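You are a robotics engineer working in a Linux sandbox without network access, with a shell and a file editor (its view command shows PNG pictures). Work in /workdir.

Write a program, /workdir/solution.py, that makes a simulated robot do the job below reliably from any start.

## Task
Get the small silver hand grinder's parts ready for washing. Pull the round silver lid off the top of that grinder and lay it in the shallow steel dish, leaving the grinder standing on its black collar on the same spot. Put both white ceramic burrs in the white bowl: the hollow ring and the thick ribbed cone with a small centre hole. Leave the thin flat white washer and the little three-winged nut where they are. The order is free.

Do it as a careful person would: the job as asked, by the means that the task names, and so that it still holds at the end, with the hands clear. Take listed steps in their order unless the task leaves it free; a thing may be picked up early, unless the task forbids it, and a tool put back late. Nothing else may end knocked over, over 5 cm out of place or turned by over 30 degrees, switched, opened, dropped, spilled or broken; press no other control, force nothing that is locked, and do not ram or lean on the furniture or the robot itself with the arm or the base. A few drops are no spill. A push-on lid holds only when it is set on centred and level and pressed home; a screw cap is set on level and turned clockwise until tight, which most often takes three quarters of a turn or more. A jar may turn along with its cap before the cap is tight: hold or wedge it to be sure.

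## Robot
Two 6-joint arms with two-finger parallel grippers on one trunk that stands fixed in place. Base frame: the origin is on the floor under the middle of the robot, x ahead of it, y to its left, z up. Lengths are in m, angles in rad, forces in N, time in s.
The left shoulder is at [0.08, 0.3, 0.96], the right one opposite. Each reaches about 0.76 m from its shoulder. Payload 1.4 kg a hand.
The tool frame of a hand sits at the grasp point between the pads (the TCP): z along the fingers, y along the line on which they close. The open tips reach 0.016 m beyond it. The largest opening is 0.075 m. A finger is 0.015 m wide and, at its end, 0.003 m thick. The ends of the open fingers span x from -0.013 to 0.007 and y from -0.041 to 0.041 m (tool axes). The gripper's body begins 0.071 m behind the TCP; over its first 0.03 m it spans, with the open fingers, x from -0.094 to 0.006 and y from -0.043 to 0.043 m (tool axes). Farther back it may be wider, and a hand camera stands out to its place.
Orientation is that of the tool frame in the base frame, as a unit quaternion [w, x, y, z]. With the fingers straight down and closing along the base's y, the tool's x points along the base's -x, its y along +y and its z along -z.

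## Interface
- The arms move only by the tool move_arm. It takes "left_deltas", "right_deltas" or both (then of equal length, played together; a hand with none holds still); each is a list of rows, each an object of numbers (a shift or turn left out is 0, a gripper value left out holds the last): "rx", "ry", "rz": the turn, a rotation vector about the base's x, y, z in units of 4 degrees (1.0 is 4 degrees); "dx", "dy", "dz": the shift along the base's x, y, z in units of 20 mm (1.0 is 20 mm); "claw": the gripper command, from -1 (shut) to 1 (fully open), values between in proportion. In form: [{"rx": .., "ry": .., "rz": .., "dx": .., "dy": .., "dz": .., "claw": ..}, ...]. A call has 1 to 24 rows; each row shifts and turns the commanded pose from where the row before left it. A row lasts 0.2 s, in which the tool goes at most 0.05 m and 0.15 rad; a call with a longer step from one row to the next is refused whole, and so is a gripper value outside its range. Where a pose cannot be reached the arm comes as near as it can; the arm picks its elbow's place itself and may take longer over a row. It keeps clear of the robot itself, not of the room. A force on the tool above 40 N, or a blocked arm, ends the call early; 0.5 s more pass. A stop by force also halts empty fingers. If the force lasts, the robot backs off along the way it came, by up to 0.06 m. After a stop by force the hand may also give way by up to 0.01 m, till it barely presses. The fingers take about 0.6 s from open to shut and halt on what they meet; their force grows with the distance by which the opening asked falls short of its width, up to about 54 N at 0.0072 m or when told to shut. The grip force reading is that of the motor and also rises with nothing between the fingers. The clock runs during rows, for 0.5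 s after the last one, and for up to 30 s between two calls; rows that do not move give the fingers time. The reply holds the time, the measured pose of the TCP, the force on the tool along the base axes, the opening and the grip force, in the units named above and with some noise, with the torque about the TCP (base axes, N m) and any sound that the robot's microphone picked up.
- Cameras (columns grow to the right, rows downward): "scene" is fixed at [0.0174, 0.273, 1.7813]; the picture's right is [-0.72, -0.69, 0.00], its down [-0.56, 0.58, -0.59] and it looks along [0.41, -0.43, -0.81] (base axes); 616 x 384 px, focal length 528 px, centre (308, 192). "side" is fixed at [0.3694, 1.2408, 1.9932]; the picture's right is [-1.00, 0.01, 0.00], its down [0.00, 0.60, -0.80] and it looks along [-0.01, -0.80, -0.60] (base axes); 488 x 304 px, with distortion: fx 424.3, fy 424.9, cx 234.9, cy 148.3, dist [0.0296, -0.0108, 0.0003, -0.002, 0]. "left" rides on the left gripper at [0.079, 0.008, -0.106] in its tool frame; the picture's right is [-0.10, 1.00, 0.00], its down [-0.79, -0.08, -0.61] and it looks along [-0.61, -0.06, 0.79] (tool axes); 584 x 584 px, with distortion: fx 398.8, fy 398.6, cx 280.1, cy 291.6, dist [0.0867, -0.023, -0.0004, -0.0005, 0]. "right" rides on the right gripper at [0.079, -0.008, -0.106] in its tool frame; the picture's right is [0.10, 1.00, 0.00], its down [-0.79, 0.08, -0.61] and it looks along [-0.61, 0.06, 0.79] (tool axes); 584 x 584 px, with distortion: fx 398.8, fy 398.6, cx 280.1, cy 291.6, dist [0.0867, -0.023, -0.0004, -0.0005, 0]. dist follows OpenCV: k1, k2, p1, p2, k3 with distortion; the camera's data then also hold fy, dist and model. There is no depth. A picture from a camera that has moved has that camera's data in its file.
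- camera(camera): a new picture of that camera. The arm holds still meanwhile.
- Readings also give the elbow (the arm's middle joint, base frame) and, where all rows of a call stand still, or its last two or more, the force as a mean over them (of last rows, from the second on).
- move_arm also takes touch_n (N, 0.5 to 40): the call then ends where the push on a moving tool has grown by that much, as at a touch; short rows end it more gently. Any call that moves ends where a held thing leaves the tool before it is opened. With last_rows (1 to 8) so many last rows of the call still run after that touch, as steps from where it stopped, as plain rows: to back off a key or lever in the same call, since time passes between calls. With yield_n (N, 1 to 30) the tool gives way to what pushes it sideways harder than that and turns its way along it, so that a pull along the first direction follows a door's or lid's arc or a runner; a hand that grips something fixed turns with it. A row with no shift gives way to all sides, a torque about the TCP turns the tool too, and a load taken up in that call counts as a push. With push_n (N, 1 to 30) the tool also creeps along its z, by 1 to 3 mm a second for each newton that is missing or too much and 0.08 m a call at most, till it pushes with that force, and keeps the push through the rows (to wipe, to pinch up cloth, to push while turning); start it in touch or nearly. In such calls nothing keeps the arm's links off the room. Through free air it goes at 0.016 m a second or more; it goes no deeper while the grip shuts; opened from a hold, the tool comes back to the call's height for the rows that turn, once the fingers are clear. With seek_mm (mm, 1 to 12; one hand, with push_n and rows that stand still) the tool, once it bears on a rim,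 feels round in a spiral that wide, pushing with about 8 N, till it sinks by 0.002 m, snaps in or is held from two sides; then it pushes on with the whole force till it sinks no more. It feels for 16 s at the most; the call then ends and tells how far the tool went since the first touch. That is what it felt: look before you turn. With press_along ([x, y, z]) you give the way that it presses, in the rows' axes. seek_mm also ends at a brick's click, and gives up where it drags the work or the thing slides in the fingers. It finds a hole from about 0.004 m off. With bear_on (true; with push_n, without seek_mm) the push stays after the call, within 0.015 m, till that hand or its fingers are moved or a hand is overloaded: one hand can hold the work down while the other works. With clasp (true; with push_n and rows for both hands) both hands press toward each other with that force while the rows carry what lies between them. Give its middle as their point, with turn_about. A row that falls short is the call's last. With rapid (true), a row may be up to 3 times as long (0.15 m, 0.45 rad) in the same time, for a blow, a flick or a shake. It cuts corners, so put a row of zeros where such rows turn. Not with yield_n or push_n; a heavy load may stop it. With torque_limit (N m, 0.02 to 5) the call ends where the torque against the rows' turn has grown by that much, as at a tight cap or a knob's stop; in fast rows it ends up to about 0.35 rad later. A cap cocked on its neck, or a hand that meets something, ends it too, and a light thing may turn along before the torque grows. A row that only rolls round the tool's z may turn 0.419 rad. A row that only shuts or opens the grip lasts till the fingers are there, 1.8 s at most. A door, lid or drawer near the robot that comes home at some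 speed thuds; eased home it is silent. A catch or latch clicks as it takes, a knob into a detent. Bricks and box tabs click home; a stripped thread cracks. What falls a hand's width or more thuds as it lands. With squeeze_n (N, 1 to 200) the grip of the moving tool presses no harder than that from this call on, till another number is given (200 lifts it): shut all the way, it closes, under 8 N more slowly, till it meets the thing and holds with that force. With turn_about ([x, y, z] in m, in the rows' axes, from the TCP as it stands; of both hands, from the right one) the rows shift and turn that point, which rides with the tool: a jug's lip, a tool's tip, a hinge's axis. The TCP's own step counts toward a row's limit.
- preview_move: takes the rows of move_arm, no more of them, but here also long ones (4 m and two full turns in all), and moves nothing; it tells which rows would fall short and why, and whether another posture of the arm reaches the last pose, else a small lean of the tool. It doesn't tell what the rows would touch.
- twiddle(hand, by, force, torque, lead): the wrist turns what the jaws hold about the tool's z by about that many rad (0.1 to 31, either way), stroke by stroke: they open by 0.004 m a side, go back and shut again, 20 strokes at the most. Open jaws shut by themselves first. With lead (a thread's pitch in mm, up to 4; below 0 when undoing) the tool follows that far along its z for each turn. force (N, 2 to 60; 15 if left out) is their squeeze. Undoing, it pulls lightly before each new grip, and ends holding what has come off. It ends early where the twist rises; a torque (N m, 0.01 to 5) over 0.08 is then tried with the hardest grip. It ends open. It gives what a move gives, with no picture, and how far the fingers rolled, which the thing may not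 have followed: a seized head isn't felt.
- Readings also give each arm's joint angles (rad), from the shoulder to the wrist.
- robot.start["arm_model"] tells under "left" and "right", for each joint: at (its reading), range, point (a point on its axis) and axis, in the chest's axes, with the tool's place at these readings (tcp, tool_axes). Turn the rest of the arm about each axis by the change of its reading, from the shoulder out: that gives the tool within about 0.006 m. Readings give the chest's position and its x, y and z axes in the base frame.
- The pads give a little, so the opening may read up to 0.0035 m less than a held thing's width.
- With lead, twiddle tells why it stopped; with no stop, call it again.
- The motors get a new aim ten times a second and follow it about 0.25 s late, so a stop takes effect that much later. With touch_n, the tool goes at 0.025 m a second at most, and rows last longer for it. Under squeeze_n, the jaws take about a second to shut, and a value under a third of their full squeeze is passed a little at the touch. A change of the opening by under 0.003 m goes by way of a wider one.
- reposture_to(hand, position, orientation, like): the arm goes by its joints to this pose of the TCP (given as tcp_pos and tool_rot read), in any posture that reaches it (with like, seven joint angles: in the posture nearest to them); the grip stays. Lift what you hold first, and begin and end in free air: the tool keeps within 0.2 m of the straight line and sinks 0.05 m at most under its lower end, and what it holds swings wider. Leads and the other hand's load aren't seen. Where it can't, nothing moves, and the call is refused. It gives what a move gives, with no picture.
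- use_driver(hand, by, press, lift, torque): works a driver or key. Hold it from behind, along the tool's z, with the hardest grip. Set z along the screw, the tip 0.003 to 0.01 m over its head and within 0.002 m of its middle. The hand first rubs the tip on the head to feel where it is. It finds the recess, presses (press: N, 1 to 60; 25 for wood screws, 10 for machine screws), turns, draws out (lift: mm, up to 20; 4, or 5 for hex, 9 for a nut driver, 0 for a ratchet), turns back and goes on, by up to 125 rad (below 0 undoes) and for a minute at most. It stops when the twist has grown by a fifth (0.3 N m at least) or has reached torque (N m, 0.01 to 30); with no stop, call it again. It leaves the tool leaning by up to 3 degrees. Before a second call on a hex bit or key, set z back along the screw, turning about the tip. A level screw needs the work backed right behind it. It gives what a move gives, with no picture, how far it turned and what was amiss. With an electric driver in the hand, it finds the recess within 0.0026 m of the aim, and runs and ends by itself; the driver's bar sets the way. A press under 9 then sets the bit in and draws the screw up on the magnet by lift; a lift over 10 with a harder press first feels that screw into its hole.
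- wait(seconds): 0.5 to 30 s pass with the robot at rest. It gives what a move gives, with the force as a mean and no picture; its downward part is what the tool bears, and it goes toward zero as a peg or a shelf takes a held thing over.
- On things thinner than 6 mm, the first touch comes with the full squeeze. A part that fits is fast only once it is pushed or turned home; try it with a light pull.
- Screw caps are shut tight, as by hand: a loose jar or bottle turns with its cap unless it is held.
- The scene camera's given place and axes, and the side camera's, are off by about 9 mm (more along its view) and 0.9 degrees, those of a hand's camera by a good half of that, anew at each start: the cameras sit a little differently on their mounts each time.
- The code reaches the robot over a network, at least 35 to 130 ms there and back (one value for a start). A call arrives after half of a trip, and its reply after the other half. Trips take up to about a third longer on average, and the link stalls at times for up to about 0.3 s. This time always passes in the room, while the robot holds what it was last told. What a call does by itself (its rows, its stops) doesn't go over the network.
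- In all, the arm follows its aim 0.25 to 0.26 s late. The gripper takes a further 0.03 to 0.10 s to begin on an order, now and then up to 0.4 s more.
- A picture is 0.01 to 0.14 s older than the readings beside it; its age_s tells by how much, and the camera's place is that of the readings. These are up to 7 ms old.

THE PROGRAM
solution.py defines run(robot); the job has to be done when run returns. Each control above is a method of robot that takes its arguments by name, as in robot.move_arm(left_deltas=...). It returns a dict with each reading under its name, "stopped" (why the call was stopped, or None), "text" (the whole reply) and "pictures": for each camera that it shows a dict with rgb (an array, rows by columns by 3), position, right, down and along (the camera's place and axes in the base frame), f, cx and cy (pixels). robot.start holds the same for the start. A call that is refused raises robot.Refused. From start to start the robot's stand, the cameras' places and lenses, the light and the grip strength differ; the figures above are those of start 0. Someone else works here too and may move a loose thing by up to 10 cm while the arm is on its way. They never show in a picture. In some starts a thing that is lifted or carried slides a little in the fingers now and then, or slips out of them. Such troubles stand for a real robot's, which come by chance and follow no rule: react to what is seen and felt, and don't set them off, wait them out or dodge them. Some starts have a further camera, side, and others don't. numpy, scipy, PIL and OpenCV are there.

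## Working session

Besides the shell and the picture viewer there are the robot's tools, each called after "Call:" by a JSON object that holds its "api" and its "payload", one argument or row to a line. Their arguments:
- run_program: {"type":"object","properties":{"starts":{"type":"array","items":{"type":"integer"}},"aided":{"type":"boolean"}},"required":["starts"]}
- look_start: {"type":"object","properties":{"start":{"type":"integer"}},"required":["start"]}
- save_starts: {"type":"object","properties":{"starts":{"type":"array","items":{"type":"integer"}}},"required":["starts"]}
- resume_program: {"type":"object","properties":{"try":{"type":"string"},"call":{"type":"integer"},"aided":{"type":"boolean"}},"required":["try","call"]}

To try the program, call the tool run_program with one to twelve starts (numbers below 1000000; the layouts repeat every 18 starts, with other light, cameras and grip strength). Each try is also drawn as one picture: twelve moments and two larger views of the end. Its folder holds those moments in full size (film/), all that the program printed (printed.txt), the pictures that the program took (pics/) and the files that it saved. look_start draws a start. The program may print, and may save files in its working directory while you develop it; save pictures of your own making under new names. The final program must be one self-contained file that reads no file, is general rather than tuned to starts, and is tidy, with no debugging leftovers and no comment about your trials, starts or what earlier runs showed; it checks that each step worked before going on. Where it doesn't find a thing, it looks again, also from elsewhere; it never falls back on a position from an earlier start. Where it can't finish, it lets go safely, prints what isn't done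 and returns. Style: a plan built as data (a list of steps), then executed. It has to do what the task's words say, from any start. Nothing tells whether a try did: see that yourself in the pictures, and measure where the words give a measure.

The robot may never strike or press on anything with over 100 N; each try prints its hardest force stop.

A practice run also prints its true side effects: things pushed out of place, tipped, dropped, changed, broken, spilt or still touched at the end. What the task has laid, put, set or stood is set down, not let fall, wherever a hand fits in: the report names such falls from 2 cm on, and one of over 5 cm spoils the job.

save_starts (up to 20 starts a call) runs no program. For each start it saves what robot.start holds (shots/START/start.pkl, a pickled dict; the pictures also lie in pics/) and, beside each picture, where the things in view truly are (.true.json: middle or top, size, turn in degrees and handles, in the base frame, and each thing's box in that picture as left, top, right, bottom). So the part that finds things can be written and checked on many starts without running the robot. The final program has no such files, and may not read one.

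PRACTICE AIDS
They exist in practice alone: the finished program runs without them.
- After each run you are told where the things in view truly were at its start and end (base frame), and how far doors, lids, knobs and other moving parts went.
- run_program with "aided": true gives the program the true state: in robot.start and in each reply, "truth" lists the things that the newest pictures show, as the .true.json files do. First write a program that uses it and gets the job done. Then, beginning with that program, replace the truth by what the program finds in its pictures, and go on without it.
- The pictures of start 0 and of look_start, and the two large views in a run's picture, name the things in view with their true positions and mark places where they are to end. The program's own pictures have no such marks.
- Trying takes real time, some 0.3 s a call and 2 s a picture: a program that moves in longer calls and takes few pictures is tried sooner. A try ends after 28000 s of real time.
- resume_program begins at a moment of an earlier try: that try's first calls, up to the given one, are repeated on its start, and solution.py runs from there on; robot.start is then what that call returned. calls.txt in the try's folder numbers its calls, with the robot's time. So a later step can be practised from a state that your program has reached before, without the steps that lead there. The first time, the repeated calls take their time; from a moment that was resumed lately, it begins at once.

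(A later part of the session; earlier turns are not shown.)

```bash
cd /workdir/dev; wc -l *.py; cat p1_vision.py
```

```text
    16 a1.py
    25 a2.py
    24 a3.py
    41 a4.py
    32 a5.py
    22 a6.py
    34 base.py
    13 build.py
    26 data.py
    50 fingerfit.py
    66 g1.py
    14 g2.py
    45 g3.py
    30 g4.py
    44 kin.py
    55 logger.py
    20 montage.py
   104 objfit.py
   286 p1_vision.py
   162 p2_world.py
   140 p3_arm.py
   392 p4_job.py
    68 refit.py
    19 sheet.py
    19 show.py
    20 t1.py
    19 t2.py
    27 t3.py
    17 t4.py
    19 t5.py
    15 tri.py
    42 vis0.py
    41 x1.py
    45 x2.py
    38 x3.py
    18 x4.py
    20 x5.py
  2068 total
from collections import namedtuple
from itertools import combinations, product

import cv2
import numpy as np
from scipy.ndimage import map_coordinates
from scipy.spatial import cKDTree
from scipy.spatial.transform import Rotation

MM = 1e-3
DEG = np.pi / 180
UP = np.array([0.0, 0.0, 1.0])
TABLE = 0.90            # nominal height; every picture measures the hand's own height above it
TABLE_MIDDLE, TABLE_REACH = np.array([0.56, 0.0]), np.array([0.28, 0.45])    # the part of the table that is searched
STRAY = 0.12            # how far a thing may have been moved unseen


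def unit(vectors):
    return vectors / (np.linalg.norm(vectors, axis=-1, keepdims=True) + 1e-12)


def cross(a, b):
    return np.stack([a[..., i] * b[..., j] - a[..., j] * b[..., i] for i, j in ((1, 2), (2, 0), (0, 1))], -1)


def turn(vectors):
    return Rotation.from_rotvec(np.array(vectors, float)).as_matrix()


def angle(matrices):
    return Rotation.from_matrix(matrices).as_rotvec()


def robust_fit(residuals, x, mean, sigma, rounds):
    """Gauss-Newton with Cauchy weights and a Gaussian prior; residuals() takes a batch of parameter rows.
    Gives the fit and the information that the data hold about it."""
    for _ in range(rounds):
        batch = residuals(x + 1e-6 * np.eye(len(x) + 1, len(x), -1))
        r, slopes = batch[0], (batch[1:] - batch[0]) / 1e-6
        weighted = slopes / (1 + r * r)
        info = weighted @ slopes.T
        x = x - np.linalg.solve(info + np.diag(sigma ** -2.0), weighted @ r + (x - mean) / sigma ** 2)
    return x, info


class Shape:
    """A round thing. All is given as (radius, height) in mm: its side profile, the circles that show from above,
    those that show on its side, a spot that is pale and a spot that is clearly darker than that one."""

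    def __init__(self, profile, tops, bands, pale, dark=None, rough=0.0, wall=0):
        self.profile, self.wall = np.array(profile) * MM, wall * MM
        section, line = np.ones((200, 200), np.uint8), np.rint([(0, 0), *profile]).astype(np.int32)
        if wall:
            for inset in range(wall + 1):
                cv2.polylines(section, [np.minimum(line + [-inset, inset], line.max(0))], False, 0)
        else:
            cv2.fillPoly(section, [np.r_[line, line[-1:] * [0, 1]]], 0)
        self.field = cv2.distanceTransform(section, cv2.DIST_L2, 5) * MM
        self.radius, self.height = self.profile.max(0)
        self.spots = np.array([pale, dark] if dark else [pale]) * MM
        r, z = self.profile.T

        def slope(height):
            return (np.interp(height + MM, z, r) - np.interp(height - MM, z, r)) / (2 * MM)

        parts = []
        for radius, height in np.reshape(tops, (-1, 2)) * MM:
            on_wall = radius > np.interp(height, z, r) - 1.5 * MM
            ways = np.linspace(0, 2 * np.pi, 28 if radius > 0.008 else 8, endpoint=False)
            parts.append([(radius, height, 0, way, 0, 1, on_wall, 0) for way in ways])
        for radius, height in np.reshape(bands, (-1, 2)) * MM:
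            parts.append([(radius, height, slope(height), way, 0, 0, 1, rough * MM) for way in np.linspace(-1.15, 1.15, 10)])
        heights = np.linspace(0.25, 0.85, int(np.clip(5 * self.height / self.radius, 4, 14))) * self.height
        for side in (-1, 1):
            parts.append([(np.interp(h, z, r), h, slope(h), 0, side, 0, 1, rough * MM) for h in heights])
        self.samples = np.vstack(parts).astype(np.float32).T
        self.part = np.repeat(np.eye(len(parts), dtype=np.float32), [len(part) for part in parts], 0)

    def distance(self, points):
        """From the thing, for points counted from its foot."""
        rows, columns = (np.clip(v / MM + 0.5, 0, 199).astype(np.intp) for v in (points[..., 2], np.hypot(points[..., 0], points[..., 1])))
        return self.field[rows, columns]

    @staticmethod
    def frame(foot, axis):
        """The camera's height over the foot, its distance from the axis, and the level ways to and across it."""
        rise = -(foot * axis).sum(-1, keepdims=True)
        level = -foot - rise * axis
        away = np.linalg.norm(level, axis=-1, keepdims=True) + 1e-6
        return rise, away, level / away, cross(axis, level / away)

    def outline(self, foot, axis):
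        """Edge points, their tangents and whether they show, for things at foot (camera axes)."""
        r, z, slope, way, side, on_top, on_wall, _ = self.samples
        rise, away, ahead, across = self.frame(foot, axis)
        ahead, across, axis = ahead[..., None, :], across[..., None, :], axis[..., None, :]
        limit = (r + slope * (rise - z)) / away
        cos = np.where(side != 0, np.clip(limit, -1, 1), np.cos(way))
        sin = np.where(side != 0, side * np.sqrt(1 - cos * cos), np.sin(way))
        radial = cos[..., None] * ahead + sin[..., None] * across
        points = foot[..., None, :] + r[:, None] * radial + z[:, None] * axis
        tangents = np.where(side[:, None] != 0, axis + slope[:, None] * radial,
                            cos[..., None] * across - sin[..., None] * ahead)
        from_above = (on_top > 0) & (rise - z > np.where(on_wall > 0, 0, 0.2) * away)
        shows = np.where(side != 0, np.abs(limit) < 0.95, from_above | ((on_wall > 0) & (cos > limit + 0.05)))
        return points, tangents, shows

    def solid(self, foot, axis):
        """Points all over the thing's side."""
        ahead, across = self.frame(foot, axis)[2:]
        ways = np.linspace(0, 2 * np.pi, 24, endpoint=False)[:, None]
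        return np.vstack([foot + r * (np.cos(ways) * ahead + np.sin(ways) * across) + z * axis for r, z in self.profile])

    def merit(self, hits, shows, in_sight):
        """Geometric mean over the outline's parts, so that every part has to be there."""
        count = shows @ self.part
        hidden = 0.25 * (shows & ~in_sight)
        found = (hits * (shows & in_sight) + 0.35 * hidden) @ self.part / (((shows & in_sight) + hidden) @ self.part + 1e-6)
        weight = np.sqrt(count)
        return np.exp((weight * np.log(found + 0.2)).sum(-1) / (weight.sum(-1) + 1e-6)) - 0.2


SHAPES = {
    'bowl': Shape([(22, 0), (30, 7), (36, 14.6), (39.5, 21.6), (43.3, 35.7), (46, 49.7), (48.1, 58.3)],
                  [(48.1, 58.1)], [], (0, 57), wall=3),
    'grinder': Shape([(17, 0), (23.3, 20), (23.3, 106.3)], [(23.2, 106), (5.4, 105.8)],
                     [(23.3, 23), (23.3, 98.7)], (14, 106.3), (21, 15), 0.3),
    'dish': Shape([(37, 0), (50, 22.4)], [(50, 22.3)], [(37.5, 1.5)], (0, 20), wall=1),
    'cup': Shape([(23.3, 0), (23.3, 52)], [(23.3, 52)], [(23, 0.6)], (0, 52)),
    'ring': Shape([(19, 0), (19, 14.5)], [(19, 14.4), (14.6, 14.6)], [(18.9, -0.3)], (16.8, 14.5), (0, 14.5)),
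    'cone': Shape([(8, 0), (10.5, 7.5), (14, 14.5), (14, 16)], [(14.1, 15.5), (3, 14.9)], [], (8, 15.5), (10, 7), 1.0),
    'washer': Shape([(11.5, 0), (11.5, 3)], [(11.5, 2.7), (3.1, 2.8)], [(11.3, 0)], (8, 3)),
    'lid': Shape([(20, 0), (20, 5.6), (23.5, 5.7), (23.5, 13.4)], [(23.2, 13), (5.4, 12.8)], [(23.5, 5.7)], (14, 13.4)),
}
OPEN_GRINDER = Shape([(17, 0), (23.3, 20), (23.3, 98.7)], [(23.2, 98.7)], [(23.3, 23)], (23, 70), (21, 15), 0.3)


class View:
    """One picture: its lens, its edges and the part that the fingers hide."""

    def __init__(self, picture):
        self.rgb = picture['rgb']
        self.focal = np.array([picture['f'], picture.get('fy', picture['f'])], np.float32)
        self.centre = np.array([picture['cx'], picture['cy']], np.float32) - 0.5
        self.dist = [float(k) for k in picture.get('dist', (0, 0, 0, 0, 0))]
        self.place = np.array(picture['position'], float)
        self.axes = Rotation.from_matrix(np.c_[picture['right'], picture['down'], picture['along']]).as_matrix()
        image = cv2.GaussianBlur(self.rgb.astype(np.float32), (0, 0), 0.8)
        self.light = image.mean(2)
        warmth = image[..., 0] - image[..., 2]
        self.wood = warmth > 0.3 * self.light + 3
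        self.pale = ((warmth < 0.5 * self.light + 5) & (self.light > 30)).astype(np.uint8)
        level = (cv2.GaussianBlur(self.light, (0, 0), 5) + 25)[..., None]
        gx, gy = (cv2.Sobel(np.dstack([self.light, warmth]), -1, *d, scale=1 / 8) / level for d in ((1, 0), (0, 1)))
        self.tensor = np.stack([(gx * gx).sum(2), (gx * gy).sum(2), (gy * gy).sum(2)])
        self.free = np.pad(np.ones(np.subtract(self.light.shape, 6), np.uint8), 3)
        self.spreads = {}

    def pixels(self, points):
        k1, k2, p1, p2 = self.dist[:4]
        depth = np.maximum(points[..., 2], 0.005)
        x, y = points[..., 0] / depth, points[..., 1] / depth
        r2 = np.minimum(x * x + y * y, 2)
        gain = 1 + k1 * r2 + k2 * r2 * r2 + 2 * (p1 * y + p2 * x)
        return np.stack([x * gain + p2 * r2, y * gain + p1 * r2], -1) * self.focal + self.centre

    def index(self, uv):
        rows, columns = self.free.shape
        return (np.clip(uv[..., 1] + 0.5, 0, rows - 1).astype(np.intp),
                np.clip(uv[..., 0] + 0.5, 0, columns - 1).astype(np.intp))

    def hide(self, points, margin=3):
        hull = cv2.convexHull(np.clip(self.pixels(points), -9999, 9999).astype(np.int32))
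        cv2.fillConvexPoly(self.free, hull, 0)
        cv2.polylines(self.free, [hull], True, 0, 2 * margin)

    @staticmethod
    def contrast(tensor, nx, ny):
        """How much stronger the picture changes along a normal than across it."""
        along = tensor[0] * nx * nx + 2 * tensor[1] * nx * ny + tensor[2] * ny * ny
        return np.sqrt(np.maximum(along, 0)) - np.sqrt(np.maximum(tensor[0] + tensor[2] - along, 0))

    def rough_edges(self, points, tangents, slack):
        """Edge strength, 0 to 1, within slack pixels of each model edge, and whether that place is in sight."""
        if 0 not in self.spreads:
            self.spreads[0] = [(np.clip(self.contrast(self.tensor, float(np.cos(a)), float(np.sin(a))) / 0.04, 0, 1)
                                * 255).astype(np.uint8) for a in np.arange(8) * np.pi / 8]
        if -slack not in self.spreads:
            disc = cv2.getStructuringElement(cv2.MORPH_ELLIPSE, (2 * slack + 1,) * 2)
            self.spreads[-slack] = np.stack([cv2.blur(cv2.dilate(m, disc), (slack | 1,) * 2) for m in self.spreads[0]])
        normals = cross(points, tangents)
        way = np.rint(np.arctan2(normals[..., 1], normals[..., 0]) * (8 / np.pi)).astype(np.intp) % 8
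        at = self.index(self.pixels(points))
        return self.spreads[-slack][(way, *at)] / np.float32(255), self.free[at] > 0

    def snap(self, points, tangents, reach):
        """The nearest clear edge along each model edge's normal: its pixel, the normal and its clearness."""
        uv, normals = self.pixels(points), unit(cross(points, tangents)[:, :2])
        steps = np.arange(-np.max(reach), np.max(reach) + 0.01, 0.5)
        line = uv[:, None] + steps[:, None] * normals[:, None]
        tensor = [map_coordinates(t, (line[..., 1], line[..., 0]), order=1) for t in self.tensor]
        edge = self.contrast(tensor, normals[:, :1], normals[:, 1:])
        peak = (edge[:, 1:-1] >= edge[:, :-2]) & (edge[:, 1:-1] > edge[:, 2:])
        merit = peak * np.minimum(edge[:, 1:-1], 0.12) * np.exp(-(steps[1:-1] / np.reshape(reach, (-1, 1))) ** 2)
        best, each = merit.argmax(1) + 1, np.arange(len(uv))
        before, top, after = (edge[each, best + k] for k in (-1, 0, 1))
        found = merit.max(1) > 0.004
        offset = found * (steps[best] + 0.25 * (before - after) / np.minimum(before - 2 * top + after, -1e-9))
        return uv + offset[:, None] * normals, normals, found * np.clip(top / 0.03, 0, 1)


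class Sighting:
    """A shape fitted to a view: where its foot is and how its axis points, in the camera's axes."""

    def __init__(self, view, shape, foot, up):
        self.view, self.shape, self.up = view, shape, up
        self.tilts = np.linalg.svd(up[None])[2][1:]
        x = np.r_[foot + up * shape.height / 2, 0, 0]
        mean, sigma = x.copy(), np.array([0.03, 0.03, 0.03, 4 * DEG, 4 * DEG])
        scale = view.focal[0] / np.linalg.norm(x[:3])
        self.size, rough = scale * shape.radius, scale * shape.samples[-1]

        def misses(x):
            return ((view.pixels(shape.outline(*self.pose(x))[0]) - uv) * normals).sum(-1)

        for reach in 2 + self.size * np.array([0.16, 0.08, 0.03, 0.01]):
            points, tangents, self.shows = shape.outline(*self.pose(x))
            self.at = view.index(view.pixels(points))
            uv, normals, clear = view.snap(points, tangents, reach + rough)
            weight = self.in_sight() * clear / (0.3 * reach + rough)
            x, info = robust_fit(lambda x: misses(x) * weight, x, mean, sigma, 2)
        self.x, (self.foot, self.axis) = x, self.pose(x)
        distance = np.linalg.norm(x[:3])
        sight = np.r_[x[:3], 0, 0] * (0.008 + 0.4 / self.size)
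        self.cov = (3 * np.linalg.inv(info + np.diag((4 * sigma) ** -2.0)) + np.outer(sight, sight)
                    + np.diag(np.array([0.003 * distance] * 3 + [DEG] * 2) ** 2))
        self.hits = clear * np.exp(-(misses(x) / (0.8 + 0.012 * self.size + 1.5 * rough)) ** 2)
        spots = self.foot + shape.spots @ [shape.frame(self.foot, self.axis)[2], self.axis]
        self.spots = view.index(view.pixels(spots))

    def pose(self, x):
        axis = unit(self.up + x[..., 3:] @ self.tilts)
        return x[..., :3] - axis * self.shape.height / 2, axis

    def miss(self, foot, axis):
        return np.r_[foot + axis * self.shape.height / 2, self.tilts @ axis / (self.up @ axis)] - self.x

    def in_sight(self):
        return self.shows & (self.view.free[self.at] > 0)

    def score(self):
        """0 to 1: how well the edges and the shading that are still in sight bear the fit out."""
        view, in_sight = self.view, self.in_sight()
        free, light = view.free[self.spots], view.light[self.spots]
        unshaded = len(light) > 1 and free.all() and light[1] > 0.8 * light[0]
        share = min(in_sight.sum() / (0.55 * self.shows.sum() + 1), 1)
        return share * self.shape.merit(self.hits, self.shows, in_sight) * (0.6 if unshaded else 1)


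def search(view, shape, up, allowed, count):
    """The best fits of a shape among the places (feet, camera axes) that allowed() accepts."""
    size = max(shape.radius, shape.height / 3.5)
    maybe = np.pad(view.pale | (1 - view.free), 60, constant_values=1)
    feet, scores = [], []
    for distance in np.geomspace(0.08, 1.0, 34):
        stride = max(int(view.focal[0] * size / distance / 5 + 0.5), 2)
        spots = np.argwhere(cv2.dilate(maybe, np.ones((stride,) * 2))[::stride, ::stride])[:, ::-1] * stride - 60
        spots = distance * unit(np.c_[(spots - view.centre) / view.focal, np.ones(len(spots))])
        tried = spots - shape.spots[0, 0] * shape.frame(spots, up)[2] - shape.spots[0, 1] * up
        tried = tried[allowed(tried)].astype(np.float32)
        for part in np.array_split(tried, len(tried) // 1000 + 1) if len(tried) else ():
            points, tangents, shows = shape.outline(part, up.astype(np.float32))
            edge, free = view.rough_edges(points, tangents, int(2 ** np.clip(np.rint(np.log2(0.6 * stride)), 0, 4)))
            feet.append(part)
            scores.append(shape.merit(edge, shows, free))
    if not feet:
        return []
    feet, scores = np.vstack(feet).astype(float), np.concatenate(scores)
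    ways, distances = unit(feet), np.linalg.norm(feet, axis=1)
    fits = []
    while len(fits) < count and scores.max() > 0.36:
        best = scores.argmax()
        fits.append(Sighting(view, shape, feet[best], up))
        scores[(np.linalg.norm(ways - ways[best], axis=1) * distances < 0.3 * size)
               & (np.abs(np.log(distances / distances[best])) < 0.12)] = 0
    return sorted(fits, key=lambda fit: -fit.score())
```

```bash
cd /workdir/dev; cat p2_world.py p3_arm.py
```

```text
from p1_vision import *  #DEV


# One finger in the tool frame, with y counted outward from its pad: the corners of its hull and the edges that show.
FINGER = np.array([(7, 0, 16), (-7, 0, 12), (-45, 0, -32), (-60, 0, -64), (7, 0, -64),
                   (7, 3, 16), (7, 8, -14), (7, 22, -47), (7, 26, -64)]) * MM
FINGER_EDGES = (((5.2, 0.6, 15.4), (-7, -0.1, 10.8), 4), ((-7, -0.1, 10.8), (-41.4, 1.9, -27.2), 14),
                ((6.9, 2.5, 16), (7.2, 7.6, -14), 8), ((7.2, 7.6, -14), (7.3, 21.3, -46.7), 10))
WIDEST = 0.075
GRIPPER = np.array([(x, y, z) for x in (-94, 7) for y in (-45, 45) for z in (-66, -90)]) * MM


def both_fingers(points, opening):
    return [(points + [0, opening / 2, 0]) * [1, side, 1] for side in (1, -1)]


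class Eye:
    """A camera and how it sits on what carries it: a hand, or for a fixed camera the camera itself."""

    def __init__(self, name, picture, carrier=None):
        view = View(picture)
        place, axes = carrier or (view.place, view.axes)
        self.name, self.on_hand = name, carrier is not None
        self.told = self.mount = axes.T @ (view.place - place), axes.T @ view.axes

    def reading(self, view):
        axes = view.axes @ self.told[1].T
        return view.place - axes @ self.told[0], axes

    def pose(self, view, error):
        """Where the camera truly is, given the error (a shift and a turn) of its carrier's reading."""
        place, axes = self.reading(view)
        axes = turn(error[3:]) @ axes
        return place + error[:3] + axes @ self.mount[0], axes @ self.mount[1]

    def from_tool(self, points):
        return (points - self.mount[0]) @ self.mount[1]

    def calibrate(self, views, openings):
        """Finds the true mount from the outline of the fingers. Gives the share of that outline that fits."""
        ends = [(np.array(a) * MM, np.array(b) * MM, np.linspace(0.15, 0.85, n)) for a, b, n in FINGER_EDGES]
        samples = [np.vstack([a + np.outer(u + lead, b - a) for a, b, u in ends]) for lead in (0, 0.1)]
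        models = [[np.vstack(both_fingers(s, opening)) for s in samples] for opening in openings]

        def seen(points, x):
            return (points - self.told[0] - x[..., None, :3]) @ self.told[1] @ Rotation.from_rotvec(x[..., 3:]).as_matrix()

        def edges(x):
            return [(seen(a, x), seen(b, x) - seen(a, x)) for a, b in models]

        def misses(x):
            return np.concatenate([((view.pixels(seen(points, x)) - uv) * normals).sum(-1) for view, (points, _), (uv, normals, _)
                                   in zip(views, models, snapped)], -1)

        steps = np.arange(-15, 16, 1.5) * MM
        grid = np.stack(np.meshgrid(steps, steps, steps, 0, 0, 0), -1).reshape(-1, 6)
        x = grid[sum(view.rough_edges(*edge, 2)[0].mean(1) for view, edge in zip(views, edges(grid))).argmax()]
        for reach in (8, 6, 4, 3, 2, 2):
            snapped = [view.snap(*edge, reach) for view, edge in zip(views, edges(x))]
            clear = np.concatenate([snap[2] for snap in snapped])
            x = robust_fit(lambda x: misses(x) * clear / (0.2 * reach), x, 0, np.repeat([0.005, 0.008], 3), 2)[0]
        self.mount = self.told[0] + x[:3], self.told[1] @ turn(x[3:])
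        return np.mean((clear > 0.3) & (np.abs(misses(x)) < 1))


class World:
    """A Kalman filter over the errors of the cameras' readings and the places of the things (of their feet)."""

    def __init__(self, eyes):
        sizes = [(eye.name, 6) for eye in eyes] + [(name, 3) for name in SHAPES]
        ends = np.cumsum([size for _, size in sizes])
        self.slots = {name: np.arange(end - size, end) for (name, size), end in zip(sizes, ends)}
        self.x, self.cov = np.zeros(ends[-1]), np.zeros((ends[-1],) * 2)
        self.shapes, self.known = dict(SHAPES), set()
        for eye in eyes:
            self.loosen(eye.name, np.diag(np.repeat([0.008, 3 * DEG] if eye.on_hand else [0.009, 0.8 * DEG], 3)))
        for name in SHAPES:
            self.put(name, (0.55, 0, TABLE), (0.3, 0.3, MM))

    def __getitem__(self, name):
        return self.x[self.slots[name]]

    def loosen(self, name, ways):
        self.cov[np.ix_(*[self.slots[name]] * 2)] += ways.T @ ways

    def put(self, name, place, sigma):
        slot = self.slots[name]
        self.x[slot], self.cov[slot], self.cov[:, slot] = place, 0, 0
        self.loosen(name, np.diag(sigma))

    def gate(self, eye, view, name, stray):
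        """A test of whether feet (camera axes) are places that the thing may have, if it strayed that far."""
        slot = np.r_[self.slots[eye.name], self.slots[name]]
        place, axes = eye.pose(view, self[eye.name])
        pivot, cov = eye.reading(view)[0], self.cov[np.ix_(slot, slot)]

        def allowed(feet):
            feet = place + feet @ axes.T
            keep = (np.abs(feet[:, 2] - self[name][2]) < 0.09) & (np.abs(feet[:, :2] - TABLE_MIDDLE) < TABLE_REACH).all(1)
            slopes = np.zeros((keep.sum(), 3, 9))
            slopes[..., :3], slopes[..., 6:] = np.eye(3), -np.eye(3)
            slopes[..., 3:6] = cross((feet[keep] - pivot)[:, None], np.eye(3)).transpose(0, 2, 1) * -1
            sigma = np.sqrt(((slopes @ cov) * slopes).sum(-1))
            slack = 2.5 * sigma + 0.045 * np.linalg.norm(feet[keep] - place, axis=1, keepdims=True) + [stray, stray, 0]
            keep[keep] = (np.abs(feet[keep] - self[name]) < slack).all(1)
            return keep
        return allowed

    def merge(self, eye, name, sighting, stray):
        """The state with a sighting taken in, and how surprising that is (chi squared)."""
        slot = np.r_[self.slots[eye.name], self.slots[name]]
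        cov = self.cov.copy()
        cov[slot[6:8], slot[6:8]] += (stray / 2) ** 2

        def miss(z):
            place, axes = eye.pose(sighting.view, z[:6])
            return sighting.miss((z[6:] - place) @ axes, axes[2])

        x = self.x
        for _ in range(3):
            slopes = np.zeros((5, len(x)))
            slopes[:, slot] = np.array([miss(x[slot] + step) - miss(x[slot]) for step in 1e-6 * np.eye(9)]).T / 1e-6
            gap = slopes @ (x - self.x) - miss(x[slot])
            weight = np.linalg.inv(slopes @ cov @ slopes.T + sighting.cov)
            gain = cov @ slopes.T @ weight
            x = self.x + gain @ gap
        cov = cov - gain @ slopes @ cov
        return x, (cov + cov.T) / 2, gap @ weight @ gap

    def study(self, eye, view, wanted=(), skip=()):
        """Takes in a picture. Known things are looked for where they were; wanted ones also farther off.
        Gives the sightings by name."""
        place, axes = eye.pose(view, self[eye.name])
        up, options, seen = axes[2], [], {}
        for name, shape in self.shapes.items():
            if name in skip:
                continue
            fits = []
            if name in self.known:
                foot = (self[name] - place) @ axes
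                if view.free[view.index(view.pixels(shape.solid(foot, up)))].mean() > 0.2:
                    fits = [Sighting(view, shape, foot, up)]
                fits += search(view, shape, up, self.gate(eye, view, name, 0), 3)
                options += [(name, fit, 0) for fit in fits]
            if name in wanted and not any(fit.score() > 0.65 for fit in fits):
                fits = search(view, shape, up, self.gate(eye, view, name, STRAY), 5)
                options += [(name, fit, STRAY) for fit in fits]
        while options:
            states = [self.merge(eye, *option) for option in options]
            merits = [fit.score() - 0.012 * state[2] - (0.17 if stray else 0)
                      for (_, fit, stray), state in zip(options, states)]
            best = int(np.argmax(merits))
            if merits[best] < 0.3:
                break
            name, fit, _ = options[best]
            fit.note = (fit.score(), states[best][2], options[best][2])  #DEV
            self.x, self.cov, _ = states[best]
            self.known.add(name)
            seen[name] = fit
            view.hide(fit.shape.solid(fit.foot, fit.axis))
            options = [option for option in options if option[0] != name]
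        return seen
from p2_world import *  #DEV


# Poses are 4 x 4 matrices, and most functions take a stack of them as well.
def pose_of(place, axes):
    pose = np.zeros(np.broadcast_shapes(np.shape(place)[:-1], np.shape(axes)[:-2]) + (4, 4))
    pose[..., :3, :3], pose[..., :3, 3], pose[..., 3, 3] = axes, place, 1
    return pose


def placed(points, pose):
    return points @ np.swapaxes(pose[..., :3, :3], -1, -2) + pose[..., None, :3, 3]


def shifted(pose, shift):
    return pose_of(pose[..., :3, 3] + shift, pose[..., :3, :3])


def backed(pose, distance):
    return shifted(pose, -distance * pose[..., :3, 2])


def leaning(yaw, pitch):
    """Tool axes with the pads closing level and the fingers leaning forward from straight down by pitch."""
    return turn(np.multiply.outer(yaw, UP)) @ turn(np.multiply.outer(pitch, [0, -1, 0])) @ np.diag([-1.0, 1, -1])


def difference(first, second):
    """The shift and the turn that lead from one pose to another."""
    return np.concatenate([second[..., :3, 3] - first[..., :3, 3],
                           angle(second[..., :3, :3] @ np.swapaxes(first[..., :3, :3], -1, -2))], -1)


def moved(pose, change):
    return pose_of(pose[..., :3, 3] + change[..., :3], turn(change[..., 3:]) @ pose[..., :3, :3])


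def track(poses, stride):
    """Poses along the straight lines through the given ones, no more than a stride apart."""
    stack = [poses[0][None]]
    for first, second in zip(poses, poses[1:]):
        change = difference(first, second)
        count = int(max(np.linalg.norm(change[:3]), 0.25 * np.linalg.norm(change[3:])) / stride) + 1
        stack.append(moved(first, np.outer(np.arange(1, count + 1) / count, change)))
    return np.concatenate(stack)


class Linkage:
    """The kinematics of one arm."""

    def __init__(self, model, chest, chest_axes):
        self.used = [low < high for low, high in model['range']]
        self.rest, self.range = np.array(model['at'])[self.used], np.array(model['range'])[self.used]
        self.points = chest + np.array(model['point'])[self.used] @ chest_axes
        self.ways = unit(np.array(model['axis'])[self.used] @ chest_axes)
        self.tool = pose_of(chest + np.array(model['tcp']) @ chest_axes, turn(angle((np.array(model['tool_axes']) @ chest_axes).T)))

    def forward(self, joints):
        """The tool's poses, and how they change with each joint."""
        frame, points, ways = np.eye(4), [], []
        for point, way, change in zip(self.points, self.ways, (joints - self.rest).T):
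            axes = turn(np.multiply.outer(change, way))
            frame = frame @ pose_of(point - axes @ point, axes)
            points.append(frame[..., :3, :3] @ point + frame[..., :3, 3])
            ways.append(frame[..., :3, :3] @ way)
        frame, ways = frame @ self.tool, np.array(ways)
        return frame, np.moveaxis(np.concatenate([cross(ways, frame[..., :3, 3] - points), ways], -1), 0, -1)

    def inverse(self, poses, joints, margin=0.0):
        """Joint angles for a stack of poses, with a margin to their limits, and by how much they miss."""
        weight, joints = np.repeat([1, 0.2], 3), np.tile(joints, (len(poses), 1))
        for _ in range(12):
            here, slopes = self.forward(joints)
            miss, slopes = difference(here, poses) * weight, np.swapaxes(slopes, 1, 2) * weight
            step = np.linalg.solve(slopes @ np.swapaxes(slopes, 1, 2) + 5e-5 * np.eye(6), slopes @ miss[..., None])[..., 0]
            step /= np.maximum(np.abs(step).max(1, keepdims=True) / 0.5, 1)
            joints = np.clip(joints + step, *(self.range + [margin, -margin]).T)
        return joints, np.linalg.norm(miss, axis=1)


class Arm:
    """One arm. Its poses are true ones: the readings corrected by what the cameras have shown."""

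    FRICTION = np.array([3, 10, 10, 6, 3, 3]) * 1e-3    # how far a moving joint trails its aim
    SLANT = np.array([0, 0.6, 1.2, 0.9, np.pi / 2, 0])  # a working posture, to start the search for others from

    def __init__(self, robot, name):
        self.robot, self.name, start = robot, name, robot.start
        self.links = Linkage(start['arm_model'][name], np.array(start['chest position']), np.array(start['chest axes']))
        self.note(start)
        self.aim, self.error, self.trend = self.read, np.zeros(6), np.zeros(6)
        self.eye = Eye(name, start['pictures'][name], (self.read[:3, 3], self.read[:3, :3]))

    def note(self, reply):
        w, x, y, z = reply[self.name + '_tool_rot']
        self.read = pose_of(reply[self.name + '_tcp_pos'], Rotation.from_quat([x, y, z, w]).as_matrix())
        self.joints = np.array(reply[self.name + '_joint angles'])[self.links.used]
        self.opening, self.stopped = reply[self.name + '_gripper_width'], reply['stopped']
        self.force = np.array(reply[self.name + '_wrist_force'])  #DEV

    @property
    def pose(self):
        return moved(self.read, self.error)

    def outward(self, places):
        return unit((places - self.links.points[0]) * [1, 1, 0])

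    def reaches(self, poses, spare=0.01):
        poses = moved(poses, -self.error)
        return self.links.inverse(shifted(poses, spare * self.outward(poses[:, :3, 3])), self.SLANT, 0.05)[1] < MM

    def send(self, rows, **options):
        for first in range(0, len(rows), 24):
            reply = self.robot.move_arm(**{self.name + '_deltas': rows[first:first + 24]}, **options)
            self.note(reply)
            if self.stopped or 'out of reach' in reply['text']:
                print('  HALT', self.name, self.stopped, [l for l in reply['text'].split('\n') if 'reach' in l])  #DEV
                self.aim, self.trend = self.read, np.zeros(6)
                return False
        return True

    def move(self, *poses, stride=0.03, ease=0, **options):
        """Goes through poses in straight lines. Each joint is aimed past its goal by what holds it back."""
        way = track([self.read] + [moved(pose, -self.error) for pose in poses], stride)
        if ease:
            way = np.r_[way[:-2], track(way[-2:], ease)]
        joints = self.links.inverse(way, self.joints)[0]
        slopes, trends = self.links.forward(joints)[1], [self.trend]
        for change in np.diff(joints, axis=0):
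            trends.append(np.clip(trends[-1] + change / (0.3 * self.FRICTION), -1, 1))
        leads = (slopes @ (np.array(trends) * self.FRICTION)[..., None])[..., 0]
        aims = track([self.aim, *moved(way, difference(self.read, self.aim) + leads - leads[0])[1:]], 0.035)
        steps = difference(aims[:-1], aims[1:]) / np.repeat([0.02, 4 * DEG], 3)
        self.aim, self.trend = aims[-1], trends[-1]
        done = self.send([dict(zip(('dx', 'dy', 'dz', 'rx', 'ry', 'rz'), step)) for step in steps.tolist()] + [{'dz': 0.0}], **options)
        self.last = difference(poses[-1], self.pose) * np.repeat([1e3, 1 / DEG], 3)  #DEV
        return done

    def claw(self, opening, **options):
        return self.send([{'claw': float(np.clip(2 * opening / WIDEST - 1, -1, 1))}], **options)
```

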